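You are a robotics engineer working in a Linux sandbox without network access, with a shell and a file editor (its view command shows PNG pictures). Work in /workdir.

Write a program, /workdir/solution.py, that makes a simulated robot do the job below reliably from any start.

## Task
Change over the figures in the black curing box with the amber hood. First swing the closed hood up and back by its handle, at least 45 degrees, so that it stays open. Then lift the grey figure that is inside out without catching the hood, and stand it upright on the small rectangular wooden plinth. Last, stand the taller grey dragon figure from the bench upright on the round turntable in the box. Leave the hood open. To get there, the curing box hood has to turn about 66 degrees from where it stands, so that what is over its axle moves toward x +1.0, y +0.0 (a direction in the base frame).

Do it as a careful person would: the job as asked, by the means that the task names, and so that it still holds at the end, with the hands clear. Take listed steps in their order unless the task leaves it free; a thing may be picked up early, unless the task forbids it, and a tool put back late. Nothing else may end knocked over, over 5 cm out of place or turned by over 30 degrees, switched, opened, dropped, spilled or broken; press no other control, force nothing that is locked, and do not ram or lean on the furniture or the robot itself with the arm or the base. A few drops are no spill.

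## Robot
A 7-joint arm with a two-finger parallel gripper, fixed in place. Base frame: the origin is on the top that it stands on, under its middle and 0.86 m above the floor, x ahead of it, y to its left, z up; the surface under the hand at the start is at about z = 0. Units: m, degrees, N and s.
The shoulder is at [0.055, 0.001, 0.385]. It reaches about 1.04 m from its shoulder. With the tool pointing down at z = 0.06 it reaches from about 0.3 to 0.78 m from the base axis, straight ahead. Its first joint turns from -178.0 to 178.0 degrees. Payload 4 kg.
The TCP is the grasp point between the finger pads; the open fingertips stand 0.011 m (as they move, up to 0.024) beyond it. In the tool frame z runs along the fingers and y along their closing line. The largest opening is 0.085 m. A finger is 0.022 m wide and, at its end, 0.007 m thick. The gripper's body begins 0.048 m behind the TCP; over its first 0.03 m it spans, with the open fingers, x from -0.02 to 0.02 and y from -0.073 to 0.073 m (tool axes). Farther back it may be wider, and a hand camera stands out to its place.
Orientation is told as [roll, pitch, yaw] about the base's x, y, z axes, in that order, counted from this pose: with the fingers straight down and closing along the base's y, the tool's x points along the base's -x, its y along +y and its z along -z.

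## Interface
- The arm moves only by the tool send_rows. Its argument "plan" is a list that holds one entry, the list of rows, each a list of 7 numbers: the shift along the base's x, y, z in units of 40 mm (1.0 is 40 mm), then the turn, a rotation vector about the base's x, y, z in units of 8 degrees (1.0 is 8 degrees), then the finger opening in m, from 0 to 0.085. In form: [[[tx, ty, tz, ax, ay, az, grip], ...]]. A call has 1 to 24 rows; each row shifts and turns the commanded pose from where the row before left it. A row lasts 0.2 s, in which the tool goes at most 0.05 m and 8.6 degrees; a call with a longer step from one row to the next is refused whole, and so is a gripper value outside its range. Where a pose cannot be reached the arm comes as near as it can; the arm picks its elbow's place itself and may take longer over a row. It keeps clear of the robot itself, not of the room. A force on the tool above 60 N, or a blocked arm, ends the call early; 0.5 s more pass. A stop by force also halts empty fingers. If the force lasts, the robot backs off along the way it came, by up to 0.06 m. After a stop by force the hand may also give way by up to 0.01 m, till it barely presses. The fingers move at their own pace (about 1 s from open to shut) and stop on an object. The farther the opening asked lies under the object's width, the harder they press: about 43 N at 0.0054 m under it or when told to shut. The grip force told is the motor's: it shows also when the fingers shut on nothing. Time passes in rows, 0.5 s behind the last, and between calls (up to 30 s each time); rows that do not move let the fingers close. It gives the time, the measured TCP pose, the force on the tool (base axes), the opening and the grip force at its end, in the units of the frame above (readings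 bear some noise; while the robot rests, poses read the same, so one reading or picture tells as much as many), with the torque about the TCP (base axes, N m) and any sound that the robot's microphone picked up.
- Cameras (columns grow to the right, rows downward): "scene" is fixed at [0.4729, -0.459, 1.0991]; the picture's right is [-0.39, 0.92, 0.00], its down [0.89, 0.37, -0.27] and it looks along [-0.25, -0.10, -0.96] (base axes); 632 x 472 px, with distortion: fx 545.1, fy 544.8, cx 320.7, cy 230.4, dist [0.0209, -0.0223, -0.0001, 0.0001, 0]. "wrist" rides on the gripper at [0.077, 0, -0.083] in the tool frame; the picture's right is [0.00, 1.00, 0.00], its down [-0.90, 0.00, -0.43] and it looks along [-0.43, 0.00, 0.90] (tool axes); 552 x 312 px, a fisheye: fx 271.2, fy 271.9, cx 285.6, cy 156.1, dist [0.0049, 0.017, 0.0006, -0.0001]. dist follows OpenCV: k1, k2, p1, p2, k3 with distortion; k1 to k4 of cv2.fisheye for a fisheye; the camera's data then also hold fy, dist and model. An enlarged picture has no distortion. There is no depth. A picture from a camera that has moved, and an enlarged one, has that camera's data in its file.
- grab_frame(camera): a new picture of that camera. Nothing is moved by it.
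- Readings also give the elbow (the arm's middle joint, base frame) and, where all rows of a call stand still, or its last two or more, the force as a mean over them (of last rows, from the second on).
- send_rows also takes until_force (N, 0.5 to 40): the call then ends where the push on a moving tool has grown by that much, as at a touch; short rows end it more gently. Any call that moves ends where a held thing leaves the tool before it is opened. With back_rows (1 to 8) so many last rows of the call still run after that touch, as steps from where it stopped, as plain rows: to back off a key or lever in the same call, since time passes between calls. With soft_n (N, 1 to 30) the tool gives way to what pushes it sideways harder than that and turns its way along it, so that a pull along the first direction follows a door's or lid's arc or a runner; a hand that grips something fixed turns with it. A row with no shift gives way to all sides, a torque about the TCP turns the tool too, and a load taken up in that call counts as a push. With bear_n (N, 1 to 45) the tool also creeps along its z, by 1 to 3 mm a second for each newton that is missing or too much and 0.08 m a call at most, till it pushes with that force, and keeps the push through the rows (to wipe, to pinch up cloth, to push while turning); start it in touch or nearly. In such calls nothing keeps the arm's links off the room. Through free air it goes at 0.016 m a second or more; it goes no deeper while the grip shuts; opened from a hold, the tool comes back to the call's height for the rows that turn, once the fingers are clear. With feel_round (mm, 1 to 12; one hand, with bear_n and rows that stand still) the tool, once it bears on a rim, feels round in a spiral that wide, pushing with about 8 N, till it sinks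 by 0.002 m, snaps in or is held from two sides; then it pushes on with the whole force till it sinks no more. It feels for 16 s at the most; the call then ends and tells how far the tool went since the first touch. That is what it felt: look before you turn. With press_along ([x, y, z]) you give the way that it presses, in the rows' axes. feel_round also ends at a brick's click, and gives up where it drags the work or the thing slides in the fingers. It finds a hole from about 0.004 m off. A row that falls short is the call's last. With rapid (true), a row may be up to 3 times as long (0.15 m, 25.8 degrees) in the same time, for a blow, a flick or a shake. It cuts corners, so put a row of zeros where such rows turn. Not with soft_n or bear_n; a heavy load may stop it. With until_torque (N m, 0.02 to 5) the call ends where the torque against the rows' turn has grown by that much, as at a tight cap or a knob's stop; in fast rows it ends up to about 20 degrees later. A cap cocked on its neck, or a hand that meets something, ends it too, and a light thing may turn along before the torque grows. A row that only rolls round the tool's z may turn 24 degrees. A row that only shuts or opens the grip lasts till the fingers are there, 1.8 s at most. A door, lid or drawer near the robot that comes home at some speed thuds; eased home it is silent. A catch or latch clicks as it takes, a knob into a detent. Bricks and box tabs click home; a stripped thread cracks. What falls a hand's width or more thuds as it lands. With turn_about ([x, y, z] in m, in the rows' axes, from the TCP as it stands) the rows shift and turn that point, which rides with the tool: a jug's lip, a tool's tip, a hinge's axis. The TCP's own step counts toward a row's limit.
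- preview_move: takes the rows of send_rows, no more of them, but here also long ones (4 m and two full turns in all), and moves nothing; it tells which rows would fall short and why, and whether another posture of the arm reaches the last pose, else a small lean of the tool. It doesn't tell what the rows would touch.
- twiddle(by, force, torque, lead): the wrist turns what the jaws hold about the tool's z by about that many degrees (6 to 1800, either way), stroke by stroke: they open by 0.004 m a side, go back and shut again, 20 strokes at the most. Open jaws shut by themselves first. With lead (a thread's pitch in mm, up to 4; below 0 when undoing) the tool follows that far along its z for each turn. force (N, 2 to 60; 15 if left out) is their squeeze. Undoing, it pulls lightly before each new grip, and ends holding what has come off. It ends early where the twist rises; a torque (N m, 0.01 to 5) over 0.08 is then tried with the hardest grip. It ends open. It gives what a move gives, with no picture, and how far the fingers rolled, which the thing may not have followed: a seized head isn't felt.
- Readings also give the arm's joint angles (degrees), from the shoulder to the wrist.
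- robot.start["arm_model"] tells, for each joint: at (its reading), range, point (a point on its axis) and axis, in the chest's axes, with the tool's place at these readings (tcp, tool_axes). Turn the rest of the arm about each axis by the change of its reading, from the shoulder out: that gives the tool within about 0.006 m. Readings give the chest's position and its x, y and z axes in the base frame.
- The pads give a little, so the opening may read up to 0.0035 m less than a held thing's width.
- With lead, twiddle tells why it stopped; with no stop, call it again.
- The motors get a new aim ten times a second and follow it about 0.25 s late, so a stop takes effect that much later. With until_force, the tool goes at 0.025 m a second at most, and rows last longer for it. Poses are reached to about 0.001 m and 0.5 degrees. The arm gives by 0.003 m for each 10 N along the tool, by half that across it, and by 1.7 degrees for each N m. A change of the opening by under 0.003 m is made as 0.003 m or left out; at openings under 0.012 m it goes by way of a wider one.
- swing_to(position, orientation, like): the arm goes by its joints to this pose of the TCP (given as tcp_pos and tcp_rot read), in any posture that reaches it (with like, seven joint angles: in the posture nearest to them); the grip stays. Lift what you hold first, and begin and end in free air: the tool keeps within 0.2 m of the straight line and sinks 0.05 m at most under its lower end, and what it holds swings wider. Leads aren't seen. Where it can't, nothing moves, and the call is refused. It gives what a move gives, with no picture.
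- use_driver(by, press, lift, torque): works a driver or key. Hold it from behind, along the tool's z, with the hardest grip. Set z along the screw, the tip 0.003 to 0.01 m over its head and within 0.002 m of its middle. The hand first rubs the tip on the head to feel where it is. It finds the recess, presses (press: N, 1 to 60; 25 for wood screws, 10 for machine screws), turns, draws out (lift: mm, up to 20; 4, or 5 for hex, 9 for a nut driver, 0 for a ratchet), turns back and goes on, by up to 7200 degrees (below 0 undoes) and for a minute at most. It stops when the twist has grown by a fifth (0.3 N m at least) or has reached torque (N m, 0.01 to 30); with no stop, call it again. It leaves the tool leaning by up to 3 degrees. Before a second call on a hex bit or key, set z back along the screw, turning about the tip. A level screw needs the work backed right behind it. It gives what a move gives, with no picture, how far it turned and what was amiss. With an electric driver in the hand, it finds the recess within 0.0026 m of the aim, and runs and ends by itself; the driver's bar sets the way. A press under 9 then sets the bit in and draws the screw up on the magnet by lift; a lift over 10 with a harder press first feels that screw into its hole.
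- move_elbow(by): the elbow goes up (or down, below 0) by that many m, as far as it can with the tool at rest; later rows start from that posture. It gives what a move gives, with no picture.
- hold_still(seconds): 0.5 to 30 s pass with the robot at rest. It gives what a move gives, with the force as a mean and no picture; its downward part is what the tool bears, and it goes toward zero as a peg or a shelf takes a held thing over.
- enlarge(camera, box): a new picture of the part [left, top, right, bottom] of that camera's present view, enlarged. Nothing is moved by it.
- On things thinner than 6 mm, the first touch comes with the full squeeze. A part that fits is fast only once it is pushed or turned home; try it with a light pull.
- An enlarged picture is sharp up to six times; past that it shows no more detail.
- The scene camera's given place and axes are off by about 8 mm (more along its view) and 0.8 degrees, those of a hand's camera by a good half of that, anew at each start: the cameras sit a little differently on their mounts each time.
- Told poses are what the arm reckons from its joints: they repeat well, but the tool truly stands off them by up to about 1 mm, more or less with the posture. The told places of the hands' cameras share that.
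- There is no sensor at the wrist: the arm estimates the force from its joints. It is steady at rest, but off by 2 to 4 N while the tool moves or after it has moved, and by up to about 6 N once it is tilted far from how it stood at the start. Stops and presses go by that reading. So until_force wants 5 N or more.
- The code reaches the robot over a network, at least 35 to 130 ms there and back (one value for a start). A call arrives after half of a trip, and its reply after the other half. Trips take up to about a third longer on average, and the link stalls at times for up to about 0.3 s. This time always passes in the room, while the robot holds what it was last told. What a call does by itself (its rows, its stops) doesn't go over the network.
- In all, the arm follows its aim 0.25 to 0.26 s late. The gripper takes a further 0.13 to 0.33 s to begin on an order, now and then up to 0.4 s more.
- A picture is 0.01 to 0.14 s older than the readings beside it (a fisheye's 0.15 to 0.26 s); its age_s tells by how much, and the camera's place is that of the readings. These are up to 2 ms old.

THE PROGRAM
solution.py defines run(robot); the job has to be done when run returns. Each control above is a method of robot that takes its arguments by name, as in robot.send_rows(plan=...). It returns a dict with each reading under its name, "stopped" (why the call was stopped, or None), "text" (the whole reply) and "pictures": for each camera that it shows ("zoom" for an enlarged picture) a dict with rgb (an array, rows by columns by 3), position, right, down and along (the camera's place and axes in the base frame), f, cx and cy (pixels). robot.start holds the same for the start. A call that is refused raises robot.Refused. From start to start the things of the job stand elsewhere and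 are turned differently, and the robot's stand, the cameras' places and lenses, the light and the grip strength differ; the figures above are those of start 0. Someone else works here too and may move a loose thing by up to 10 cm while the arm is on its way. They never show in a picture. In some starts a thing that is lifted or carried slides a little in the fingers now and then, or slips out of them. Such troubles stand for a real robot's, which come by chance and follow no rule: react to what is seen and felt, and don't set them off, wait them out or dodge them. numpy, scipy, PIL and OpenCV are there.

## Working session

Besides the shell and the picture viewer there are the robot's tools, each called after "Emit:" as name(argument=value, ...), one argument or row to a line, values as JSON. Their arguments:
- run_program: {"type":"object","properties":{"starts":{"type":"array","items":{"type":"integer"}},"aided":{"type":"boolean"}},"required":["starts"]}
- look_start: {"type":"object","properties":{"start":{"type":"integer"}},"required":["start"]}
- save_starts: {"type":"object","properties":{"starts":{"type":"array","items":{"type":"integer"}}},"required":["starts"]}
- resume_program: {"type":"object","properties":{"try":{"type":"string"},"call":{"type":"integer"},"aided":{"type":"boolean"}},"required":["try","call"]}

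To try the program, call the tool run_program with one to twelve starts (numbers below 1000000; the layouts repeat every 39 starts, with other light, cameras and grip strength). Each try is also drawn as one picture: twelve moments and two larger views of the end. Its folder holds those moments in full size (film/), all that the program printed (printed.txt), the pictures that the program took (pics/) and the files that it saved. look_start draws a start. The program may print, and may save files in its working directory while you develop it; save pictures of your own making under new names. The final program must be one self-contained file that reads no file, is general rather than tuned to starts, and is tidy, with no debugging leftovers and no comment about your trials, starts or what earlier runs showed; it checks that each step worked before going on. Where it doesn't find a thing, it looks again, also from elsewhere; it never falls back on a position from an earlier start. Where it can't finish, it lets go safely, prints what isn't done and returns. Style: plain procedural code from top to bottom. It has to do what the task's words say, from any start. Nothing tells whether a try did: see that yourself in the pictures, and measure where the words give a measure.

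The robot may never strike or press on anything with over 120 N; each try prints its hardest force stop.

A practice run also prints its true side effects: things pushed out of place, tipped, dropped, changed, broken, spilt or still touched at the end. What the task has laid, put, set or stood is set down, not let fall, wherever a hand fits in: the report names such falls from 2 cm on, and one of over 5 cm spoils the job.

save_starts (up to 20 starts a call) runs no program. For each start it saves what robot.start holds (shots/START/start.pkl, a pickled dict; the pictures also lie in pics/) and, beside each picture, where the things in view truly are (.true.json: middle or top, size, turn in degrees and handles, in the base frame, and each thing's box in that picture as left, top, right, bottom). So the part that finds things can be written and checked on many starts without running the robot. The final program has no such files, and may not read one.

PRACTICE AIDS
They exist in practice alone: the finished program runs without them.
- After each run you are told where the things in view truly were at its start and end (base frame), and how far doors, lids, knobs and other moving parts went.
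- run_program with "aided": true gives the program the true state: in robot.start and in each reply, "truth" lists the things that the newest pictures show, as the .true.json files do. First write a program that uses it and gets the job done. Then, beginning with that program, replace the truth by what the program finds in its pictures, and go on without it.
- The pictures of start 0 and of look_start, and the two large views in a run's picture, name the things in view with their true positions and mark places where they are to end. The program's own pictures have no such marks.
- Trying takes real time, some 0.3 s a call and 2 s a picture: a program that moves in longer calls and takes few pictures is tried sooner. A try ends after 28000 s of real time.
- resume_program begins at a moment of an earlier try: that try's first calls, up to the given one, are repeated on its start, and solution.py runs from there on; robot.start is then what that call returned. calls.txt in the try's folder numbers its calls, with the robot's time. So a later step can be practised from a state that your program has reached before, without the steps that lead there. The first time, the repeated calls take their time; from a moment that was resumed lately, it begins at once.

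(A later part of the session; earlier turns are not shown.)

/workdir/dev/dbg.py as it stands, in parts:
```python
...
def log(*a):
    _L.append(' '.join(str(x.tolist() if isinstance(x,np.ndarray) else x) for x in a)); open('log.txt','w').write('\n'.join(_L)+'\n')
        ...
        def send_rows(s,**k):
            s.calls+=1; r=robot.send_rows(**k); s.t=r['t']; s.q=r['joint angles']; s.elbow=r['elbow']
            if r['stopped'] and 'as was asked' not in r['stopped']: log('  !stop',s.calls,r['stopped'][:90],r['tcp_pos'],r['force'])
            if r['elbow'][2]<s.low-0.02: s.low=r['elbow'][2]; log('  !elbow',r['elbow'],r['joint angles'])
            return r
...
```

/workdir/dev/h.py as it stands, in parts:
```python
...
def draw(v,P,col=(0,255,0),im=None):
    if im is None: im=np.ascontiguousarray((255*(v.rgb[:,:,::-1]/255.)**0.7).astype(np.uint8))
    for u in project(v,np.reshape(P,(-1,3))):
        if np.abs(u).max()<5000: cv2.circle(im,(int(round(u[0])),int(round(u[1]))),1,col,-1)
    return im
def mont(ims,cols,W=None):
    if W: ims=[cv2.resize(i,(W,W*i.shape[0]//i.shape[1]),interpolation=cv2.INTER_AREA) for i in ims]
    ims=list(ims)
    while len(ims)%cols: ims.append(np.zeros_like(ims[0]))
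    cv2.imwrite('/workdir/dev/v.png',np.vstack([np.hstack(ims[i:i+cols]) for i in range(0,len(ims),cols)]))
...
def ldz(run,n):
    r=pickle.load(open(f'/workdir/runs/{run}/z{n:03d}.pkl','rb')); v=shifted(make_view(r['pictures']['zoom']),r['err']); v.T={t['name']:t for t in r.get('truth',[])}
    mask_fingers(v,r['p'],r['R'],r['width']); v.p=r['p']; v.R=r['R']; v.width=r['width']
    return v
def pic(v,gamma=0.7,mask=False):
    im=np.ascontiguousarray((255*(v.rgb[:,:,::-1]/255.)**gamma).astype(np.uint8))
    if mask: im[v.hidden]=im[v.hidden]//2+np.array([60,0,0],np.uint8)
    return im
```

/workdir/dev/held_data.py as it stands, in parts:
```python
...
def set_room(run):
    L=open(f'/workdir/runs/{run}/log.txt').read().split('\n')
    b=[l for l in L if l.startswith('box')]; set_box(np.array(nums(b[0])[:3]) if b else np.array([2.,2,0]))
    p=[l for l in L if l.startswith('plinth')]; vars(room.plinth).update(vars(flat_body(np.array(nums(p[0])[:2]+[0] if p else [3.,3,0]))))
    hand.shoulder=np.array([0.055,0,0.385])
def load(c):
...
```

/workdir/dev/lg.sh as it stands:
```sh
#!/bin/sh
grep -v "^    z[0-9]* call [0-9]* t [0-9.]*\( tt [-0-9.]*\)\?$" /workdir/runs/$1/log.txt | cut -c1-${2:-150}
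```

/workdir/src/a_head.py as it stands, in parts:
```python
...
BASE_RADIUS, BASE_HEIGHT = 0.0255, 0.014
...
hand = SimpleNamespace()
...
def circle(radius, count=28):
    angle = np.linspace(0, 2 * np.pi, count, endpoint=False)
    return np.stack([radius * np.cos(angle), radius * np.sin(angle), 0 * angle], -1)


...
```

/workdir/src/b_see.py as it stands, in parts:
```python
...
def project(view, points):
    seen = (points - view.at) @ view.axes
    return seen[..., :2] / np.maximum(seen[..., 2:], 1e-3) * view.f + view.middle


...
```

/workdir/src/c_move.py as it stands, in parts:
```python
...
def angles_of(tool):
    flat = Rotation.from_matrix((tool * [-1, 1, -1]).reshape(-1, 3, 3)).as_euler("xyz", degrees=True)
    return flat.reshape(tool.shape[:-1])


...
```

Emit:
run_program(
  starts=[10,11,13,16,22,34],
  aided=true,
)

```text
start 10: the program ran to its end; ended at 300 s after 206 calls; force stops 0; side effects: casting tipped; picture: runs/021_start10/film.png
truly, at the start (base frame, m): curing box hood middle [0.464, -0.64, 0.125], turned to -0.0 degrees (shut 0.0, open 85.0); statue plinth middle [0.022, -0.612, 0.013], turned -43.0 degrees; raw dragon casting middle [0.203, -0.623, 0.053], turned -107.0 degrees; water jug middle [0.145, -0.33, 0.073], turned -90.0 degrees
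truly, at the end (base frame, m): curing box hood middle [0.602, -0.64, 0.159], turned to 70.7 degrees (shut 0.0, open 85.0); raw robot casting middle [0.178, -0.5, 0.017], turned 29.0 degrees; statue plinth middle [0.022, -0.612, 0.013], turned -43.0 degrees; raw dragon casting middle [0.179, -0.648, 0.053], turned -110.0 degrees; curing box turntable top top [0.465, -0.64, 0.048], turned -88.0 degrees; curing box start button middle [0.32, -0.57, 0.043], slid to -0.0 (shut 0.0, open 0.002); bright paint pot middle [0.251, -0.77, 0.023], turned 0.0 degrees; bright paint pot middle [0.251, -0.82, 0.023], turned 0.0 degrees; bright paint pot middle [0.251, -0.87, 0.023], turned 0.0 degrees; paint mixer shake button middle [0.415, -0.83, 0.063], slid to -0.0 (shut 0.0, open 0.002); curing box turntable middle [0.465, -0.64, 0.045], turned to -1.7 degrees (shut 0.0, open 360.0); sponge middle [0.031, -0.77, 0.016]; ultrasonic bath start button middle [0.392, -0.365, 0.103], slid to -0.0 (shut 0.0, open 0.002); badge press lever middle [0.348, -1.05, 0.331], turned to -0.0 degrees (shut 0.0, open 35.0); paint mixer spinning cup middle [0.485, -0.86, 0.069], turned to 0.0 degrees (shut 0.0, open 360.0); water jug middle [0.129, -0.316, 0.073], turned -111.0 degrees
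truly, parts that move: curing box hood turns from 0 (shut) to 85 (open) degrees: -0 at the start, -0 to 73 on the way, 70.7 at the end; ultrasonic bath start button slides from 0 (shut) to 2 (open) mm: -0 at the start, -0 to -0 on the way, -0 at the end; ultrasonic bath time knob turns from 0 (shut) to 60 (open) degrees: 0 at the start, 0 to 0 on the way, 0 at the end; curing box start button slides from 0 (shut) to 2 (open) mm: -0 at the start, -0 to -0 on the way, -0 at the end; paint mixer shake button slides from 0 (shut) to 2 (open) mm: -0 at the start, -0 to -0 on the way, -0 at the end; badge press lever turns from 0 (shut) to 35 (open) degrees: -0 at the start, -0 to -0 on the way, -0 at the end; paint mixer spinning cup turns from 0 (shut) to 360 (open) degrees: 0 at the start, 0 to 0 on the way, 0 at the end; badge press ram slides from 0 (shut) to 87 (open) mm: -0 at the start, -0 to -0 on the way, -0 at the end

start 11: the program ran to its end; ended at 300 s after 207 calls; force stops 0; side effects: casting tipped; casting tipped; casting was dropped, not set down; picture: runs/021_start11/film.png
truly, at the start (base frame, m): curing box hood middle [0.464, -0.64, 0.125], turned to -0.0 degrees (shut 0.0, open 85.0); statue plinth middle [0.095, -0.563, 0.013], turned 86.0 degrees; raw dragon casting middle [0.101, -0.705, 0.053], turned 96.0 degrees; ultrasonic bath time knob middle [0.39, -0.31, 0.109], turned to 0.0 degrees (shut 0.0, open 60.0); ultrasonic bath start button middle [0.392, -0.365, 0.103], slid to -0.0 (shut 0.0, open 0.002); cleaning tank middle [0.52, -0.37, 0.118], turned 0.0 degrees; resin casting manual middle [0.533, -0.014, 0.455], turned -90.0 degrees; drum tuning manual middle [0.537, 0.022, 0.455], turned -90.0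 degrees; patch wiring manual middle [0.542, 0.04, 0.455], turned -90.0 degrees; room acoustics manual middle [0.532, 0.058, 0.455], turned -90.0 degrees; mic placement manual middle [0.532, 0.076, 0.455], turned -90.0 degrees
truly, at the end (base frame, m): curing box hood middle [0.606, -0.64, 0.157], turned to 72.5 degrees (shut 0.0, open 85.0); raw robot casting middle [0.144, -0.654, 0.018], turned -51.0 degrees; statue plinth middle [0.094, -0.562, 0.013], turned 86.0 degrees; raw dragon casting middle [0.23, -0.466, 0.024], turned 44.0 degrees; curing box turntable top top [0.465, -0.64, 0.048], turned -80.0 degrees; curing box start button middle [0.32, -0.57, 0.043], slid to -0.0 (shut 0.0, open 0.002); bright paint pot middle [0.285, -0.818, 0.023], turned 0.0 degrees; paint mixer shake button middle [0.415, -0.83, 0.063], slid to -0.0 (shut 0.0, open 0.002); bright paint pot middle [0.285, -0.868, 0.023], turned 0.0 degrees; curing box turntable middle [0.465, -0.64, 0.045], turned to -9.9 degrees (shut 0.0, open 360.0); sponge middle [0.065, -0.818, 0.016]; bright paint pot middle [0.285, -0.918, 0.023], turned 0.0 degrees; ultrasonic bath start button middle [0.392, -0.365, 0.103], slid to -0.0 (shut 0.0, open 0.002); badge press lever middle [0.348, -1.05, 0.331], turned to -0.0 degrees (shut 0.0, open 35.0); paint mixer spinning cup middle [0.485, -0.86, 0.069], turned to 0.0 degrees (shut 0.0, open 360.0); badge press ram middle [0.37, -1.05, 0.183], slid to -0.0 (shut 0.0, open 0.087)
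truly, parts that move: curing box hood turns from 0 (shut) to 85 (open) degrees: -0 at the start, -0 to 74.5 on the way, 72.5 at the end; ultrasonic bath time knob turns from 0 (shut) to 60 (open) degrees: 0 at the start, 0 to 0 on the way, 0 at the end; ultrasonic bath start button slides from 0 (shut) to 2 (open) mm: -0 at the start, -0 to -0 on the way, -0 at the end; curing box start button slides from 0 (shut) to 2 (open) mm: -0 at the start, -0 to -0 on the way, -0 at the end; pickup winder wire spool turns from 0 (shut) to 360 (open) degrees: 0 at the start, 0 to 0 on the way, 0 at the end; paint mixer shake button slides from 0 (shut) to 2 (open) mm: -0 at the start, -0 to -0 on the way, -0 at the end; paint mixer spinning cup turns from 0 (shut) to 360 (open) degrees: 0 at the start, 0 to 0 on the way, 0 at the end; badge press lever turns from 0 (shut) to 35 (open) degrees: -0 at the start, -0 to -0 on the way, -0 at the end

start 13: the program ran to its end; ended at 296 s after 198 calls; force stops 0; side effects: casting tipped; casting tipped; picture: runs/021_start13/film.png
truly, at the start (base frame, m): curing box hood middle [0.464, -0.64, 0.125], turned to -0.0 degrees (shut 0.0, open 85.0); statue plinth middle [0.1, -0.795, 0.013], turned -122.0 degrees; raw dragon casting middle [0.039, -0.508, 0.053], turned -153.0 degrees; water jug middle [0.145, -0.33, 0.073], turned -90.0 degrees
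truly, at the end (base frame, m): curing box hood middle [0.602, -0.64, 0.159], turned to 70.7 degrees (shut 0.0, open 85.0); raw robot casting middle [0.152, -0.52, 0.017], turned 110.0 degrees; statue plinth middle [0.1, -0.795, 0.013], turned -122.0 degrees; raw dragon casting middle [0.069, -0.631, 0.021], turned -58.0 degrees; curing box turntable top top [0.465, -0.64, 0.048], turned -91.0 degrees; curing box start button middle [0.32, -0.57, 0.043], slid to -0.0 (shut 0.0, open 0.002); bright paint pot middle [0.199, -0.77, 0.023], turned 0.0 degrees; bright paint pot middle [0.199, -0.82, 0.023], turned 0.0 degrees; bright paint pot middle [0.199, -0.87, 0.023], turned 0.0 degrees; paint mixer shake button middle [0.415, -0.83, 0.063], slid to -0.0 (shut 0.0, open 0.002); curing box turntable middle [0.465, -0.64, 0.045], turned to 1.5 degrees (shut 0.0, open 360.0); sponge middle [-0.021, -0.77, 0.016]; ultrasonic bath start button middle [0.392, -0.365, 0.103], slid to -0.0 (shut 0.0, open 0.002); badge press lever middle [0.348, -1.05, 0.331], turned to -0.0 degrees (shut 0.0, open 35.0); paint mixer spinning cup middle [0.485, -0.86, 0.069], turned to 0.0 degrees (shut 0.0, open 360.0); water jug middle [0.145, -0.33, 0.073], turned -90.0 degrees
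truly, parts that move: curing box hood turns from 0 (shut) to 85 (open) degrees: -0 at the start, -0 to 72.7 on the way, 70.7 at the end; ultrasonic bath start button slides from 0 (shut) to 2 (open) mm: -0 at the start, -0 to -0 on the way, -0 at the end; ultrasonic bath time knob turns from 0 (shut) to 60 (open) degrees: 0 at the start, 0 to 0 on the way, 0 at the end; curing box start button slides from 0 (shut) to 2 (open) mm: -0 at the start, -0 to -0 on the way, -0 at the end; paint mixer shake button slides from 0 (shut) to 2 (open) mm: -0 at the start, -0 to -0 on the way, -0 at the end; badge press lever turns from 0 (shut) to 35 (open) degrees: -0 at the start, -0 to -0 on the way, -0 at the end; paint mixer spinning cup turns from 0 (shut) to 360 (open) degrees: 0 at the start, 0 to 0 on the way, 0 at the end; badge press ram slides from 0 (shut) to 87 (open) mm: -0 at the start, -0 to -0 on the way, -0 at the end

start 16: the program ran to its end; ended at 407 s after 322 calls; force stops 0; side effects: casting tipped; casting was dropped, not set down; picture: runs/021_start16/film.png
truly, at the start (base frame, m): curing box hood middle [0.464, -0.69, 0.125], turned to -0.0 degrees (shut 0.0, open 85.0); statue plinth middle [0.008, -0.71, 0.013], turned 99.0 degrees; raw dragon casting middle [0.084, -0.529, 0.053], turned 159.0 degrees; water jug middle [0.145, -0.38, 0.073], turned -90.0 degrees
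truly, at the end (base frame, m): curing box hood middle [0.603, -0.69, 0.158], turned to 70.8 degrees (shut 0.0, open 85.0); raw robot casting middle [0.19, -0.797, 0.036], turned -38.0 degrees; statue plinth middle [0.008, -0.71, 0.013], turned 99.0 degrees; raw dragon casting middle [0.053, -0.812, 0.021], turned -78.0 degrees; curing box turntable top top [0.465, -0.69, 0.048], turned -41.0 degrees; curing box start button middle [0.32, -0.62, 0.043], slid to -0.0 (shut 0.0, open 0.002); bright paint pot middle [0.285, -0.887, 0.023], turned 0.0 degrees; paint mixer shake button middle [0.415, -0.88, 0.063], slid to -0.0 (shut 0.0, open 0.002); curing box turntable middle [0.465, -0.69, 0.045], turned to -48.8 degrees (shut 0.0, open 360.0); bright paint pot middle [0.285, -0.937, 0.023], turned 0.0 degrees; sponge middle [0.058, -0.908, 0.016]; badge press lever middle [0.348, -1.1, 0.331], turned to -0.0 degrees (shut 0.0, open 35.0); bright paint pot middle [0.285, -0.987, 0.023], turned 0.0 degrees; paint mixer spinning cup middle [0.485, -0.91, 0.069], turned to 0.0 degrees (shut 0.0, open 360.0); water jug middle [0.145, -0.38, 0.073], turned -90.0 degrees; badge press ram middle [0.37, -1.1, 0.183], slid to -0.0 (shut 0.0, open 0.087)
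truly, parts that move: curing box hood turns from 0 (shut) to 85 (open) degrees: -0 at the start, -0 to 73 on the way, 70.8 at the end; ultrasonic bath start button slides from 0 (shut) to 2 (open) mm: -0 at the start, -0 to -0 on the way, -0 at the end; ultrasonic bath time knob turns from 0 (shut) to 60 (open) degrees: 0 at the start, 0 to 0 on the way, 0 at the end; curing box start button slides from 0 (shut) to 2 (open) mm: -0 at the start, -0 to -0 on the way, -0 at the end; paint mixer shake button slides from 0 (shut) to 2 (open) mm: -0 at the start, -0 to -0 on the way, -0 at the end; badge press lever turns from 0 (shut) to 35 (open) degrees: -0 at the start, -0 to -0 on the way, -0 at the end; paint mixer spinning cup turns from 0 (shut) to 360 (open) degrees: 0 at the start, 0 to 0 on the way, 0 at the end; badge press ram slides from 0 (shut) to 87 (open) mm: -0 at the start, -0 to -0 on the way, -0 at the end

start 22: the program ran to its end; ended at 407 s after 321 calls; force stops 0; side effects: manual tipped; manual tipped; manual tipped; manual tipped; manual tipped; manual tipped; picture: runs/021_start22/film.png
truly, at the start (base frame, m): curing box hood middle [0.464, -0.69, 0.125], turned to -0.0 degrees (shut 0.0, open 85.0); statue plinth middle [0.183, -0.692, 0.013], turned 126.0 degrees; raw dragon casting middle [0.129, -0.564, 0.053], turned 1.0 degrees; ultrasonic bath time knob middle [0.39, -0.36, 0.109], turned to 0.0 degrees (shut 0.0, open 60.0); ultrasonic bath start button middle [0.392, -0.415, 0.103], slid to -0.0 (shut 0.0, open 0.002); water jug middle [0.145, -0.38, 0.073], turned -90.0 degrees; resin casting manual middle [0.533, -0.064, 0.455], turned -90.0 degrees; cleaning tank middle [0.52, -0.42, 0.118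], turned 0.0 degrees; turntable manual middle [0.54, -0.046, 0.455], turned -90.0 degrees; drum tuning manual middle [0.537, -0.028, 0.455], turned -90.0 degrees; pickup winder zero button middle [0.325, -0.128, 0.063], slid to -0.0 (shut 0.0, open 0.002); pickup winder wire spool middle [0.175, -0.126, 0.076], turned to 0.0 degrees (shut 0.0, open 360.0); pickup winder crank middle [0.225, -0.079, 0.094], turned to 0.0 degrees (shut 0.0, open 360.0); patch wiring manual middle [0.542, -0.01, 0.455], turned -90.0 degrees
truly, at the end (base frame, m): curing box hood middle [0.605, -0.69, 0.158], turned to 72.0 degrees (shut 0.0, open 85.0); raw robot casting middle [0.057, -0.66, 0.036], turned -73.0 degrees; statue plinth middle [0.183, -0.692, 0.013], turned 126.0 degrees; raw dragon casting middle [0.231, -0.538, 0.023], turned 160.0 degrees; curing box turntable top top [0.465, -0.69, 0.048], turned -96.0 degrees; curing box start button middle [0.32, -0.62, 0.043], slid to -0.0 (shut 0.0, open 0.002); bright paint pot middle [0.241, -0.82, 0.023], turned 0.0 degrees; bright paint pot middle [0.241, -0.87, 0.023], turned 0.0 degrees; bright paint pot middle [0.241, -0.92, 0.023], turned 0.0 degrees; paint mixer shake button middle [0.415, -0.88, 0.063], slid to -0.0 (shut 0.0, open 0.002); curing box turntable middle [0.465, -0.69, 0.045], turned to 6.3 degrees (shut 0.0, open 360.0); sponge middle [0.021, -0.82, 0.016]; ultrasonic bath start button middle [0.392, -0.415, 0.103], slid to -0.0 (shut 0.0, open 0.002); badge press lever middle [0.348, -1.1, 0.331], turned to -0.0 degrees (shut 0.0, open 35.0); paint mixer spinning cup middle [0.485, -0.91, 0.069], turned to 0.0 degrees (shut 0.0, open 360.0); water jug middle [0.144, -0.373, 0.073], turned -86.0 degrees
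truly, parts that move: curing box hood turns from 0 (shut) to 85 (open) degrees: -0 at the start, -0 to 73.8 on the way, 72 at the end; ultrasonic bath time knob turns from 0 (shut) to 60 (open) degrees: 0 at the start, 0 to 0 on the way, 0 at the end; ultrasonic bath start button slides from 0 (shut) to 2 (open) mm: -0 at the start, -0 to -0 on the way, -0 at the end; pickup winder zero button slides from 0 (shut) to 2 (open) mm: -0 at the start, -0 to -0 on the way, -0 at the end; pickup winder wire spool turns from 0 (shut) to 360 (open) degrees: 0 at the start, 0 to 0 on the way, 0 at the end; pickup winder crank turns from 0 (shut) to 360 (open) degrees: 0 at the start, 0 to 0 on the way, 0 at the end; curing box start button slides from 0 (shut) to 2 (open) mm: -0 at the start, -0 to -0 on the way, -0 at the end; paint mixer shake button slides from 0 (shut) to 2 (open) mm: -0 at the start, -0 to -0 on the way, -0 at the end

start 34: the program ran to its end; ended at 283 s after 203 calls; force stops 0; side effects: casting tipped; casting tipped; picture: runs/021_start34/film.png
truly, at the start (base frame, m): curing box hood middle [0.464, -0.64, 0.125], turned to -0.0 degrees (shut 0.0, open 85.0); statue plinth middle [0.049, -0.572, 0.013], turned -174.0 degrees; raw dragon casting middle [0.13, -0.687, 0.053], turned -76.0 degrees; water jug middle [0.145, -0.33, 0.073], turned -90.0 degrees
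truly, at the end (base frame, m): curing box hood middle [0.603, -0.64, 0.158], turned to 71.2 degrees (shut 0.0, open 85.0); raw robot casting middle [0.153, -0.586, 0.017], turned -77.0 degrees; statue plinth middle [0.049, -0.572, 0.013], turned -174.0 degrees; raw dragon casting middle [0.217, -0.473, 0.021], turned -18.0 degrees; curing box turntable top top [0.465, -0.64, 0.048], turned -82.0 degrees; bright paint pot middle [0.245, -0.77, 0.023], turned 0.0 degrees; bright paint pot middle [0.245, -0.82, 0.023], turned 0.0 degrees; bright paint pot middle [0.245, -0.87, 0.023], turned 0.0 degrees; paint mixer shake button middle [0.415, -0.83, 0.063], slid to -0.0 (shut 0.0, open 0.002); curing box turntable middle [0.465, -0.64, 0.045], turned to -7.5 degrees (shut 0.0, open 360.0); sponge middle [0.025, -0.77, 0.016]; ultrasonic bath start button middle [0.392, -0.365, 0.103], slid to -0.0 (shut 0.0, open 0.002); badge press lever middle [0.348, -1.05, 0.331], turned to -0.0 degrees (shut 0.0, open 35.0); paint mixer spinning cup middle [0.485, -0.86, 0.069], turned to 0.0 degrees (shut 0.0, open 360.0); water jug middle [0.145, -0.33, 0.073], turned -90.0 degrees; badge press ram middle [0.37, -1.05, 0.183], slid to -0.0 (shut 0.0, open 0.087)
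truly, parts that move: curing box hood turns from 0 (shut) to 85 (open) degrees: -0 at the start, -0 to 73 on the way, 71.2 at the end; ultrasonic bath start button slides from 0 (shut) to 2 (open) mm: -0 at the start, -0 to -0 on the way, -0 at the end; ultrasonic bath time knob turns from 0 (shut) to 60 (open) degrees: 0 at the start, 0 to 0 on the way, 0 at the end; curing box start button slides from 0 (shut) to 2 (open) mm: -0 at the start, -0 to -0 on the way, -0 at the end; paint mixer shake button slides from 0 (shut) to 2 (open) mm: -0 at the start, -0 to -0 on the way, -0 at the end; badge press lever turns from 0 (shut) to 35 (open) degrees: -0 at the start, -0 to -0 on the way, -0 at the end; paint mixer spinning cup turns from 0 (shut) to 360 (open) degrees: 0 at the start, 0 to 0 on the way, 0 at the end; badge press ram slides from 0 (shut) to 87 (open) mm: -0 at the start, -0 to -0 on the way, -0 at the end
```

View /workdir/runs/021_start22/film.png

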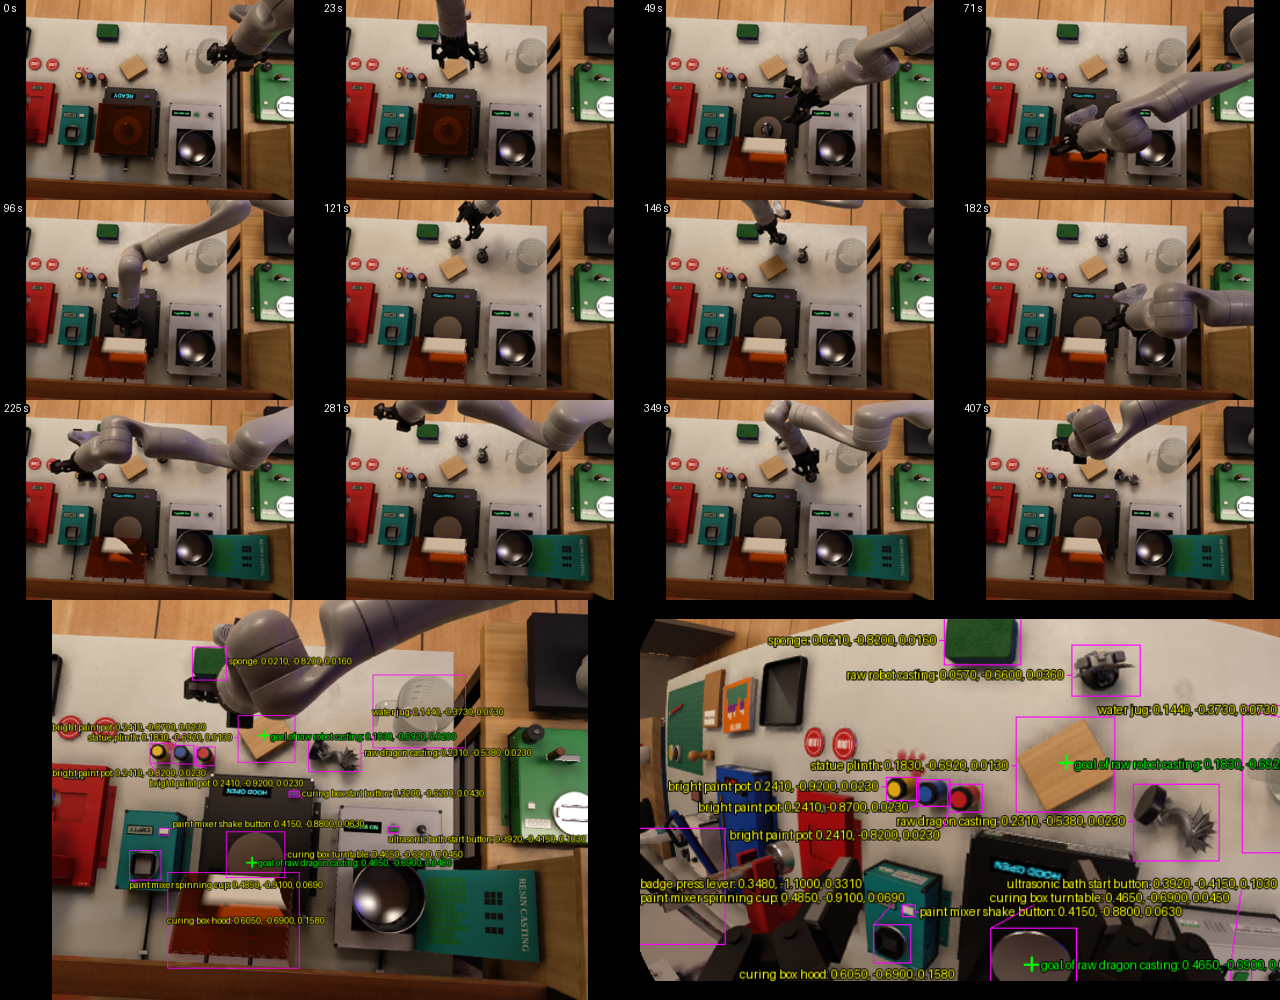

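```bash
cd /workdir
dev/lg.sh 021_start22 170 | grep -v "plinth now\|^jug\|^way\|^pregrip\|^at \|^held\|change\|^    z" | cut -c1-165
```

```text
box [0.465, -0.689, -0.23] 0.93 [0.0, -3.0, -4.0, 2.0, 0.0, -4.0]
hood -0.5 0.86
hood 73.2 0.62
plinth [0.183, -0.689, 0.0] 0.83
fit robot figure False [0.464, -0.689, 364.5] 1.18 0.77
grasp [0.461, -0.689, 0.097, 0.0, -38.0, -12.0] rel 17 [2.4, 2.61] [2.4]
last look 0.37
closed 0.016 21.6
touch 0 0.016
fit robot figure False [0.065, -0.689, 302.25] 1.33 0.76
  !elbow [0.0391, -0.42, 0.382] [-92.0, 90.0, 30.3, 2.1, -36.3, 97.9, -148.1]
LIE raw robot casting 27 [0.057, -0.66, 0.036] {'name': 'raw robot casting', 'centre': [0.057, -0.66, 0.036], 'size': [0.063, 0.052, 0.073], 'yaw': -73.0, 'tilt': 0,
LIE raw robot casting 30 [0.082, -0.68, 0.036] {'name': 'raw robot casting', 'centre': [0.057, -0.66, 0.036], 'size': [0.063, 0.052, 0.073], 'yaw': -73.0, 'tilt': 0,
fit dragon False [0.129, -0.563, 358.95] 0.82 0.32
fit dragon False [0.393, -0.495, 69.75] 0.61 0.49
fit dragon False [0.041, -0.795, 147.75] 0.41 0.17
fit dragon False [0.399, -0.454, 91.8] 0.52 0.37
fit dragon False [0.313, -0.695, 270.0] 0.46 0.28
fit dragon False [0.252, -0.826, 122.25] 0.57 0.14
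fit dragon False [0.399, -0.437, 74.25] 0.45 0.35
fit dragon False [0.333, -0.744, 60.0] 0.46 0.27
fit dragon False [0.106, -0.243, 10.8] 0.35 0.2
fit dragon False [0.163, -0.241, -4.95] 0.31 0.19
fit dragon False [-0.003, -0.225, 214.95] 0.28 0.16
fit dragon False [0.039, -0.845, 288.0] 0.38 0.08
fit dragon False [0.263, -0.242, 10.2] 0.35 0.23
fit dragon False [-0.022, -0.244, 274.05] 0.24 0.09
fit dragon False [0.37, -0.243, 1.8] 0.4 0.3
grasp [0.127, -0.559, 0.074, 0.0, -32.0, -8.0] rel 8 [0.57, 0.59] [0.57]
last look 0.76
closed 0.0304 21.7
touch 0 0.0304
fit dragon False [0.217, -0.519, 51.0] 1.27 0.68
LIE raw dragon casting 86 [0.231, -0.538, 0.023] {'name': 'raw dragon casting', 'centre': [0.231, -0.538, 0.023], 'size': [0.059, 0.052, 0.106], 'yaw': 160.0, 'tilt'
LIE raw dragon casting 89 [0.256, -0.558, 0.023] {'name': 'raw dragon casting', 'centre': [0.231, -0.538, 0.023], 'size': [0.059, 0.052, 0.106], 'yaw': 160.0, 'tilt'
plinth [0.183, -0.688, 0.0] 0.81
end 406.6
```

```bash
cd /workdir; for s in 16 10 11 13 34; do echo == $s; dev/lg.sh 021_start$s 170 | grep -v "plinth\|^jug\|^way\|^pregrip\|^at \|^held\|change\|^    z\|^hood\|^box\|^last" | sed "s/{'name.*'centre'//; s/'size.*'yaw'//" | cut -c1-110 | awk '/^fit/{n++; if(n>4) next} !/^fit/{n=0} {print}'; done; grep -n -B8 -m1 "fit dragon" runs/021_start22/log.txt | cut -c1-60
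```

```text
== 16
fit robot figure False [0.463, -0.71, 269.55] 1.04 0.68
grasp [0.46, -0.709, 0.097, 0.0, -38.0, -20.0] rel -70 [2.71, 2.75] [2.71]
closed 0.016 34.4
touch 10 0.0163
touch 10 0.0163
fit robot figure False [0.173, -0.717, 331.05] 1.36 0.79
  !elbow [0.1291, -0.415, 0.3941] [-79.8, 88.7, 6.2, 4.4, -3.3, 89.1, -128.1]
LIE raw robot casting 27 [0.19, -0.797, 0.036] : [0.19, -0.797, 0.036], : -38.0, 'tilt': 0, 'foo
LIE raw robot casting 30 [0.215, -0.817, 0.036] : [0.19, -0.797, 0.036], : -38.0, 'tilt': 0, 'fo
fit dragon False [0.083, -0.529, 154.2] 0.79 0.22
fit dragon False [0.373, -0.497, 191.55] 0.6 0.37
fit dragon False [0.078, -0.247, 245.55] 0.34 0.24
fit dragon False [0.009, -0.245, 235.05] 0.33 0.22
grasp [0.08, -0.527, 0.074, 0.0, -32.0, -12.0] rel 12 [0.44, 0.44] [0.44]
closed 0.0186 34.9
touch 0 0.0186
fit dragon False [0.157, -0.599, 134.55] 1.3 0.76
LIE raw dragon casting 86 [0.166, -0.561, 0.297] : [0.166, -0.561, 0.297], : 113.0, 'tilt': 73,
LIE raw dragon casting 89 [0.191, -0.581, 0.297] : [0.166, -0.561, 0.297], : 113.0, 'tilt': 73,
end 406.4
== 10
fit robot figure False [0.453, -0.62, 78.75] 1.12 0.74
grasp [0.45, -0.62, 0.097, 0.0, -38.0, -12.0] rel 91 [1.9, 1.91] [1.9]
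closed 0.0628 21.0
touch -1 0.0628
fit robot figure False [0.212, -0.471, 141.45] 1.39 0.77
LIE raw robot casting 27 [0.178, -0.5, 0.017] : [0.178, -0.5, 0.017], : 29.0, 'tilt': 111, 'foot
LIE raw robot casting 30 [0.203, -0.52, 0.017] : [0.178, -0.5, 0.017], : 29.0, 'tilt': 111, 'foo
fit dragon False [0.202, -0.623, 255.0] 1.32 0.73
grasp [0.205, -0.622, 0.074, 0.0, -32.0, 244.0] rel 11 [0.33, 0.37] [0.33]
closed 0.0304 20.6
touch -1 0.0304
fit dragon False [0.154, -0.692, 251.25] 1.27 0.71
  !elbow [0.0869, -0.4198, 0.3879] [-85.0, 90.4, -72.9, 2.6, 67.0, 96.1, 142.3]
LIE raw dragon casting 44 [0.179, -0.648, 0.053] : [0.179, -0.648, 0.053], : -110.0, 'tilt': 0,
LIE raw dragon casting 47 [0.204, -0.668, 0.053] : [0.179, -0.648, 0.053], : -110.0, 'tilt': 0,
end 299.5
== 11
fit robot figure False [0.464, -0.64, -7.2] 1.05 0.71
grasp [0.461, -0.639, 0.097, 0.0, -38.0, -8.0] rel 1 [1.1, 1.13] [1.1]
closed 0.0164 38.6
touch -1 0.0159
fit robot figure False [0.216, -0.638, 333.0] 1.44 0.83
  !elbow [0.2271, -0.386, 0.364] [-65.4, 92.1, 57.3, 2.3, -35.2, 103.4, -140.8]
LIE raw robot casting 26 [0.144, -0.654, 0.018] : [0.144, -0.654, 0.018], : -51.0, 'tilt': 107, 
LIE raw robot casting 29 [0.169, -0.674, 0.018] : [0.144, -0.654, 0.018], : -51.0, 'tilt': 107, 
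fit dragon False [0.102, -0.706, 93.3] 1.2 0.66
grasp [0.098, -0.696, 0.074, 0.0, -32.0, 220.0] rel -127 [1.68, 1.72] [1.68]
closed 0.05 37.8
touch 1 0.0484
fit dragon False [0.216, -0.471, 25.5] 1.4 0.8
LIE raw dragon casting 46 [0.23, -0.466, 0.024] : [0.23, -0.466, 0.024], : 44.0, 'tilt': 93, 'f
LIE raw dragon casting 49 [0.255, -0.486, 0.024] : [0.23, -0.466, 0.024], : 44.0, 'tilt': 93, '
end 299.5
== 13
fit robot figure False [0.464, -0.641, -8.25] 1.15 0.79
grasp [0.461, -0.641, 0.097, 0.0, -31.0, -8.0] rel 0 [1.71, 1.73] [1.71]
closed 0.0245 23.0
touch -3 0.0158
fit robot figure False [0.152, -0.561, 6.0] 1.35 0.74
LIE raw robot casting 26 [0.152, -0.52, 0.017] : [0.152, -0.52, 0.017], : 110.0, 'tilt': 111, 'f
LIE raw robot casting 29 [0.177, -0.54, 0.017] : [0.152, -0.52, 0.017], : 110.0, 'tilt': 111, 'f
fit dragon False [0.038, -0.508, 204.75] 1.42 0.81
grasp [0.041, -0.509, 0.075, 0.0, -25.0, 196.0] rel 9 [0.92, 0.95] [0.92]
closed 0.0302 22.4
touch 0 0.0302
fit dragon False [0.063, -0.642, 202.5] 1.4 0.79
  !elbow [-0.0379, -0.4082, 0.3471] [-102.3, 95.9, -67.3, 2.4, 39.6, 103.0, 112.8]
LIE raw dragon casting 43 [0.069, -0.631, 0.021] : [0.069, -0.631, 0.021], : -58.0, 'tilt': 97,
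LIE raw dragon casting 46 [0.094, -0.651, 0.021] : [0.069, -0.631, 0.021], : -58.0, 'tilt': 97,
end 295.7
== 34
fit robot figure False [0.464, -0.621, 180.0] 1.16 0.74
grasp [0.461, -0.621, 0.097, 0.0, -38.0, 0.0] rel -180 [1.26, 1.3] [1.26]
closed 0.0159 26.9
touch 0 0.0159
fit robot figure False [0.153, -0.559, 176.25] 1.29 0.7
LIE raw robot casting 27 [0.153, -0.586, 0.017] : [0.153, -0.586, 0.017], : -77.0, 'tilt': 111, 
LIE raw robot casting 30 [0.178, -0.606, 0.017] : [0.153, -0.586, 0.017], : -77.0, 'tilt': 111, 
fit dragon False [0.13, -0.685, 283.5] 1.32 0.75
grasp [0.139, -0.692, 0.074, 0.0, -32.0, 224.0] rel 60 [1.4, 1.41] [1.4]
closed 0.0491 26.8
touch 0 0.0491
fit dragon False [0.213, -0.472, 296.55] 1.31 0.75
LIE raw dragon casting 45 [0.217, -0.473, 0.021] : [0.217, -0.473, 0.021], : -18.0, 'tilt': 97,
LIE raw dragon casting 48 [0.242, -0.493, 0.021] : [0.217, -0.473, 0.021], : -18.0, 'tilt': 97,
end 282.9
60-    z030 call 112 t 163.6 tt -96.0
61-    z031 call 115 t 165.8 tt -96.0
62-    z032 call 118 t 168.4 tt -96.0
63-LIE raw robot casting 30 [0.082, -0.68, 0.036] {'name': '
64-    z033 call 121 t 170.7 tt -96.0
65-    z034 call 124 t 175.7 tt -96.0
66-    z035 call 127 t 177.8 tt -96.0
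67-  plinth now [0.0, -3.0, 0.0] 0.87
68:fit dragon False [0.129, -0.563, 358.95] 0.82 0.32
```

```bash
cd /workdir/dev; cat > /tmp/v1.py <<'EOF'
import sys; sys.path.insert(0,'/workdir/dev')
from h import *
ims=[]
for run in ('021_start22','021_start16'):
  for n in (33,34,35):
    v=ldz(run,n); t=v.T['raw dragon casting']; r=pickle.load(open(f'/workdir/runs/{run}/z{n:03d}.pkl','rb'))
    print(v.p,angles_of(v.R).round(1),v.at.round(3),r['pictures']['zoom'].get('age_s'),[k for k in r if k not in('pictures','truth')])
    ims.append(draw(v,np.r_[t['centre'][:2],0.014]+circle(BASE_RADIUS,16)))
mont(ims,3,400)
EOF
python3 /tmp/v1.py; sed -n 116,129p ../runs/021_start22/calls.txt
```

```text
[ 0.0628 -0.6703  0.287 ] [  8.6   2.5 -60.8] [ 0.014 -0.607  0.375] 0.2 ['stopped', 'text', '2.13 times; it has an f, cx and cy of its own', 'p', 'R', 'width', 'err']
[ 0.175  -0.5406  0.3092] [-9.9 10.   7.7] [ 0.108 -0.533  0.407] 0.22 ['stopped', 'text', '2.29 times; it has an f, cx and cy of its own', 'p', 'R', 'width', 'err']
[ 0.1757 -0.5973  0.3103] [-9.9  9.9  7.7] [ 0.108 -0.59   0.408] 0.213 ['stopped', 'text', '2.17 times; it has an f, cx and cy of its own', 'p', 'R', 'width', 'err']
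[ 0.1706 -0.7012  0.2889] [ -2.8   1.6 -28.2] [ 0.107 -0.667  0.371] 0.205 ['stopped', 'text', '1.93 times; it has an f, cx and cy of its own', 'p', 'R', 'width', 'err']
[ 0.128  -0.5074  0.3112] [-5.4 10.   3.1] [ 0.068 -0.506  0.403] 0.209 ['stopped', 'text', '2.32 times; it has an f, cx and cy of its own', 'p', 'R', 'width', 'err']
[ 0.1281 -0.5635  0.3094] [-6. 10.  3.] [ 0.069 -0.562  0.401] 0.216 ['stopped', 'text', '2.23 times; it has an f, cx and cy of its own', 'p', 'R', 'width', 'err']
116 167.4 s send_rows
117 168.4 s send_rows
118 168.5 s enlarge
119 169.7 s send_rows
120 170.7 s send_rows
121 170.8 s enlarge
122 174.7 s send_rows
123 175.7 s send_rows
124 175.8 s enlarge
125 176.8 s send_rows
126 177.8 s send_rows
127 177.9 s enlarge
128 181.6 s send_rows
129 182.7 s send_rows
```

View /workdir/dev/v.png

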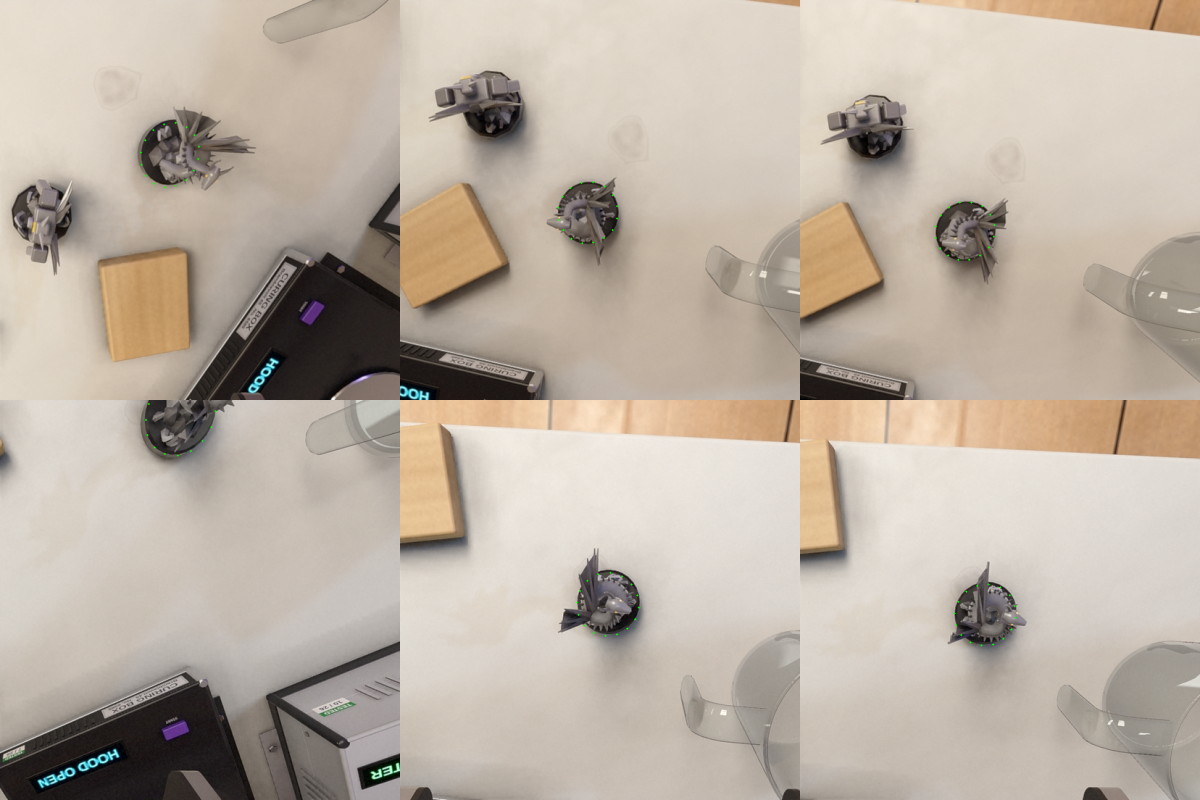

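```bash
cd /workdir/dev; cat > /tmp/v1.py <<'EOF'
import sys; sys.path.insert(0,'/workdir/dev')
from h import *
hand.shoulder=np.array([0.055,0,0.385])
for run in ('021_start22','021_start16'):
  for n in range(26,34):
    v=ldz(run,n); print(n,v.p,angles_of(v.R).round(1))
EOF
python3 /tmp/v1.py; sed -n 92,106p ../runs/021_start22/calls.txt | tr '\n' ';'; cat > ../solution.py <<'EOF'
import numpy as np
def run(robot):
    print(robot.start['text'])
    r=robot.send_rows(plan=[[[0,0,0,0,0,0,0.085]]]); print(r['text'])
    r=robot.move_elbow(by=0.3); print(r['text'])
    r=robot.send_rows(plan=[[[0,0,0,0,0,0,0.085]]]); print(r['text'])
EOF
```

```text
26 [ 0.1111 -0.7503  0.3104] [-23.9   9.9   0.8]
27 [ 0.0615 -0.6814  0.1931] [  9.6   4.1 -60.5]
28 [ 0.0621 -0.6792  0.2162] [  9.4   3.8 -60.5]
29 [ 0.0621 -0.6773  0.234 ] [  9.2   3.6 -60.6]
30 [ 0.0618 -0.6747  0.2549] [  8.9   3.3 -60.7]
31 [ 0.0619 -0.673   0.266 ] [  8.9   3.  -60.7]
32 [ 0.062  -0.6714  0.2768] [  8.7   2.8 -60.8]
33 [ 0.0628 -0.6703  0.287 ] [  8.6   2.5 -60.8]
26 [ 0.2055 -0.7986  0.3103] [-30.4  10.    7.6]
27 [ 0.1736 -0.712   0.1811] [ -0.7   2.9 -28.3]
28 [ 0.1729 -0.71    0.2099] [ -1.3   2.8 -28.3]
29 [ 0.1727 -0.7087  0.2297] [ -1.7   2.6 -28.3]
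30 [ 0.1719 -0.7068  0.2425] [ -1.7   2.4 -28.3]
31 [ 0.1723 -0.7049  0.2616] [ -2.2   2.1 -28.2]
32 [ 0.1715 -0.7019  0.2798] [ -2.6   2.  -28.3]
33 [ 0.1706 -0.7012  0.2889] [ -2.8   1.6 -28.2]
92 131.5 s enlarge;93 138.6 s send_rows;94 141.3 s send_rows;95 143.3 s send_rows;96 146.3 s send_rows;97 148.1 s send_rows;98 149.7 s send_rows;99 151.8 s send_rows;100 151.9 s grab_frame;101 154.1 s send_rows;102 155.1 s send_rows;103 155.2 s enlarge;104 156.8 s send_rows;105 157.8 s send_rows;106 157.9 s enlarge;
```

Emit:
resume_program(
  try="021_start22",
  call=101,
)

```text
start 22: the program ran to its end; ended at 157 s after 3 calls; force stops 0; side effects: none; picture: runs/022_start22/film.png
truly, at the start (base frame, m): curing box hood middle [0.464, -0.69, 0.125], turned to -0.0 degrees (shut 0.0, open 85.0); statue plinth middle [0.183, -0.692, 0.013], turned 126.0 degrees; raw dragon casting middle [0.129, -0.564, 0.053], turned 1.0 degrees; ultrasonic bath time knob middle [0.39, -0.36, 0.109], turned to 0.0 degrees (shut 0.0, open 60.0); ultrasonic bath start button middle [0.392, -0.415, 0.103], slid to -0.0 (shut 0.0, open 0.002); water jug middle [0.145, -0.38, 0.073], turned -90.0 degrees; resin casting manual middle [0.533, -0.064, 0.455], turned -90.0 degrees; cleaning tank middle [0.52, -0.42, 0.118], turned 0.0 degrees; turntable manual middle [0.54, -0.046, 0.455], turned -90.0 degrees; drum tuning manual middle [0.537, -0.028, 0.455], turned -90.0 degrees; pickup winder zero button middle [0.325, -0.128, 0.063], slid to -0.0 (shut 0.0, open 0.002); pickup winder wire spool middle [0.175, -0.126, 0.076], turned to 0.0 degrees (shut 0.0, open 360.0); pickup winder crank middle [0.225, -0.079, 0.094], turned to 0.0 degrees (shut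 0.0, open 360.0); patch wiring manual middle [0.542, -0.01, 0.455], turned -90.0 degrees
truly, at the end (base frame, m): curing box hood middle [0.605, -0.69, 0.158], turned to 72.0 degrees (shut 0.0, open 85.0); raw robot casting middle [0.057, -0.66, 0.036], turned -73.0 degrees; statue plinth middle [0.183, -0.692, 0.013], turned 126.0 degrees; raw dragon casting middle [0.129, -0.564, 0.053], turned 1.0 degrees; curing box turntable top top [0.465, -0.69, 0.048], turned -96.0 degrees; sponge middle [0.021, -0.82, 0.016]; bright paint pot middle [0.241, -0.82, 0.023], turned 0.0 degrees; curing box start button middle [0.32, -0.62, 0.043], slid to -0.0 (shut 0.0, open 0.002); bright paint pot middle [0.241, -0.87, 0.023], turned 0.0 degrees; bright paint pot middle [0.241, -0.92, 0.023], turned 0.0 degrees; water jug middle [0.145, -0.38, 0.073], turned -90.0 degrees; paint mixer shake button middle [0.415, -0.88, 0.063], slid to -0.0 (shut 0.0, open 0.002); curing box turntable middle [0.465, -0.69, 0.045], turned to 6.3 degrees (shut 0.0, open 360.0); ultrasonic bath start button middle [0.392, -0.415, 0.103], slid to -0.0 (shut 0.0, open 0.002); badge blank middle [0.185, -1.06, 0.003], turned -90.0 degrees
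truly, parts that move: curing box hood turns from 0 (shut) to 85 (open) degrees: -0 at the start, -0 to 73.8 on the way, 72 at the end; ultrasonic bath time knob turns from 0 (shut) to 60 (open) degrees: 0 at the start, 0 to 0 on the way, 0 at the end; ultrasonic bath start button slides from 0 (shut) to 2 (open) mm: -0 at the start, -0 to -0 on the way, -0 at the end; pickup winder zero button slides from 0 (shut) to 2 (open) mm: -0 at the start, -0 to -0 on the way, -0 at the end; pickup winder wire spool turns from 0 (shut) to 360 (open) degrees: 0 at the start, 0 to 0 on the way, 0 at the end; pickup winder crank turns from 0 (shut) to 360 (open) degrees: 0 at the start, 0 to 0 on the way, 0 at the end; curing box start button slides from 0 (shut) to 2 (open) mm: -0 at the start, -0 to -0 on the way, -0 at the end; paint mixer shake button slides from 0 (shut) to 2 (open) mm: -0 at the start, -0 to -0 on the way, -0 at the end
t: 154.1
tcp_pos: [0.0614, -0.6816, 0.1935]
tcp_rot: [9.4, 4.1, -60.5]
force: [-0.4, 0.6, 0.4]
wrist_torque: [0.03, -0.14, 0.0]
width: 0.0851
finger_force: 0.0
joint angles: [-91.8, 79.9, 43.8, 1.9, -49.6, 107.2, -149.1]
elbow: [0.04, -0.4151, 0.4538]
out of reach, approached as far as the arm can: row 2 (row 2: joint 4 at its end (1 is at the shoulder); short by 0.036 m and 0.0 degrees)
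joints allow a turn about the tool's z of: [20.0, -320.0]
chest position: [-0.0, -0.0, 0.3848]
chest axes: [[1.0, 0.0, 0.0], [0.0, 1.0, 0.0], [0.0, 0.0, 1.0]]
t: 154.9
tcp_pos: [0.0613, -0.6815, 0.1933]
tcp_rot: [9.6, 4.1, -60.5]
force: [-0.7, 0.6, 0.5]
mean force: [-0.52, 0.64, 0.46]
wrist_torque: [0.0, -0.17, 0.02]
width: 0.0851
finger_force: 0.0
joint angles: [-91.9, 79.9, 43.7, 1.8, -49.7, 107.3, -149.1]
elbow: [0.039, -0.415, 0.454]
joints allow a turn about the tool's z of: [20.0, -320.0]
chest position: [-0.0, -0.0, 0.3848]
chest axes: [[1.0, 0.0, 0.0], [0.0, 1.0, 0.0], [0.0, 0.0, 1.0]]
t: 155.8
tcp_pos: [0.0614, -0.6815, 0.1933]
tcp_rot: [9.6, 4.1, -60.5]
force: [-0.7, 0.7, 0.5]
wrist_torque: [0.0, -0.17, 0.03]
width: 0.0851
finger_force: 0.0
joint angles: [-91.9, 79.9, 43.7, 1.8, -49.6, 107.3, -149.1]
elbow: [0.039, -0.415, 0.454]
out of reach, approached as far as the arm can: row 1
chest position: [-0.0, -0.0, 0.3848]
chest axes: [[1.0, 0.0, 0.0], [0.0, 1.0, 0.0], [0.0, 0.0, 1.0]]
t: 156.5
tcp_pos: [0.0614, -0.6815, 0.1934]
tcp_rot: [9.6, 4.1, -60.5]
force: [-0.7, 0.7, 0.6]
mean force: [-0.7, 0.65, 0.49]
wrist_torque: [-0.02, -0.17, 0.02]
width: 0.0851
finger_force: 0.0
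joint angles: [-91.9, 79.9, 43.7, 1.8, -49.6, 107.3, -149.1]
elbow: [0.039, -0.415, 0.454]
joints allow a turn about the tool's z of: [20.0, -320.0]
chest position: [-0.0, -0.0, 0.3848]
chest axes: [[1.0, 0.0, 0.0], [0.0, 1.0, 0.0], [0.0, 0.0, 1.0]]
```

```bash
cd /workdir/dev; cat > lie.py <<'EOF'
from held_data import *
def lying():
    out=[]
    for run in sorted(glob.glob('/workdir/runs/021*')):
        run=run.split('/')[-1]
        for l in open(f'/workdir/runs/{run}/log.txt'):
            m=re.match(r'LIE (raw \w+ casting) (\d+) (\[.*?\]) (.*)',l)
            if m:
                t=eval(m[4])
                if t['tilt']>80: out.append((run,m[1],int(m[2]),np.array(eval(m[3])),t))
    return out
if __name__=='__main__':
    ims=[]
    for run,name,n,c,t in lying()[::2]:
        set_room(run); V=[ldz(run,n+k) for k in range(3)]; print(run,name,n,t['tilt'],t['foot_top_z'],[np.linalg.norm((v.at-c)[:2]).round(3) for v in V])
        v=V[1]; u=project(v,np.array(t['centre'])).astype(int); im=cv2.getRectSubPix(pic(v),(220,220),tuple(map(float,u))); ims.append(cv2.resize(im,(440,440),interpolation=cv2.INTER_CUBIC))
    mont(ims,4)
EOF
python3 lie.py
```

```text
021_start10 raw robot casting 27 111 [-0.02, 0.054] [np.float64(0.036), np.float64(0.027), np.float64(0.037)]
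021_start11 raw robot casting 26 107 [-0.022, 0.059] [np.float64(0.071), np.float64(0.073), np.float64(0.072)]
021_start11 raw dragon casting 46 93 [-0.005, 0.053] [np.float64(0.029), np.float64(0.036), np.float64(0.033)]
021_start13 raw robot casting 26 111 [-0.02, 0.054] [np.float64(0.032), np.float64(0.036), np.float64(0.033)]
021_start13 raw dragon casting 43 97 [-0.023, 0.065] [np.float64(0.161), np.float64(0.033), np.float64(0.032)]
021_start22 raw dragon casting 86 94 [-0.016, 0.063] [np.float64(0.029), np.float64(0.035), np.float64(0.037)]
021_start34 raw robot casting 27 111 [-0.02, 0.054] [np.float64(0.036), np.float64(0.033), np.float64(0.031)]
021_start34 raw dragon casting 45 97 [-0.023, 0.065] [np.float64(0.035), np.float64(0.035), np.float64(0.028)]
```

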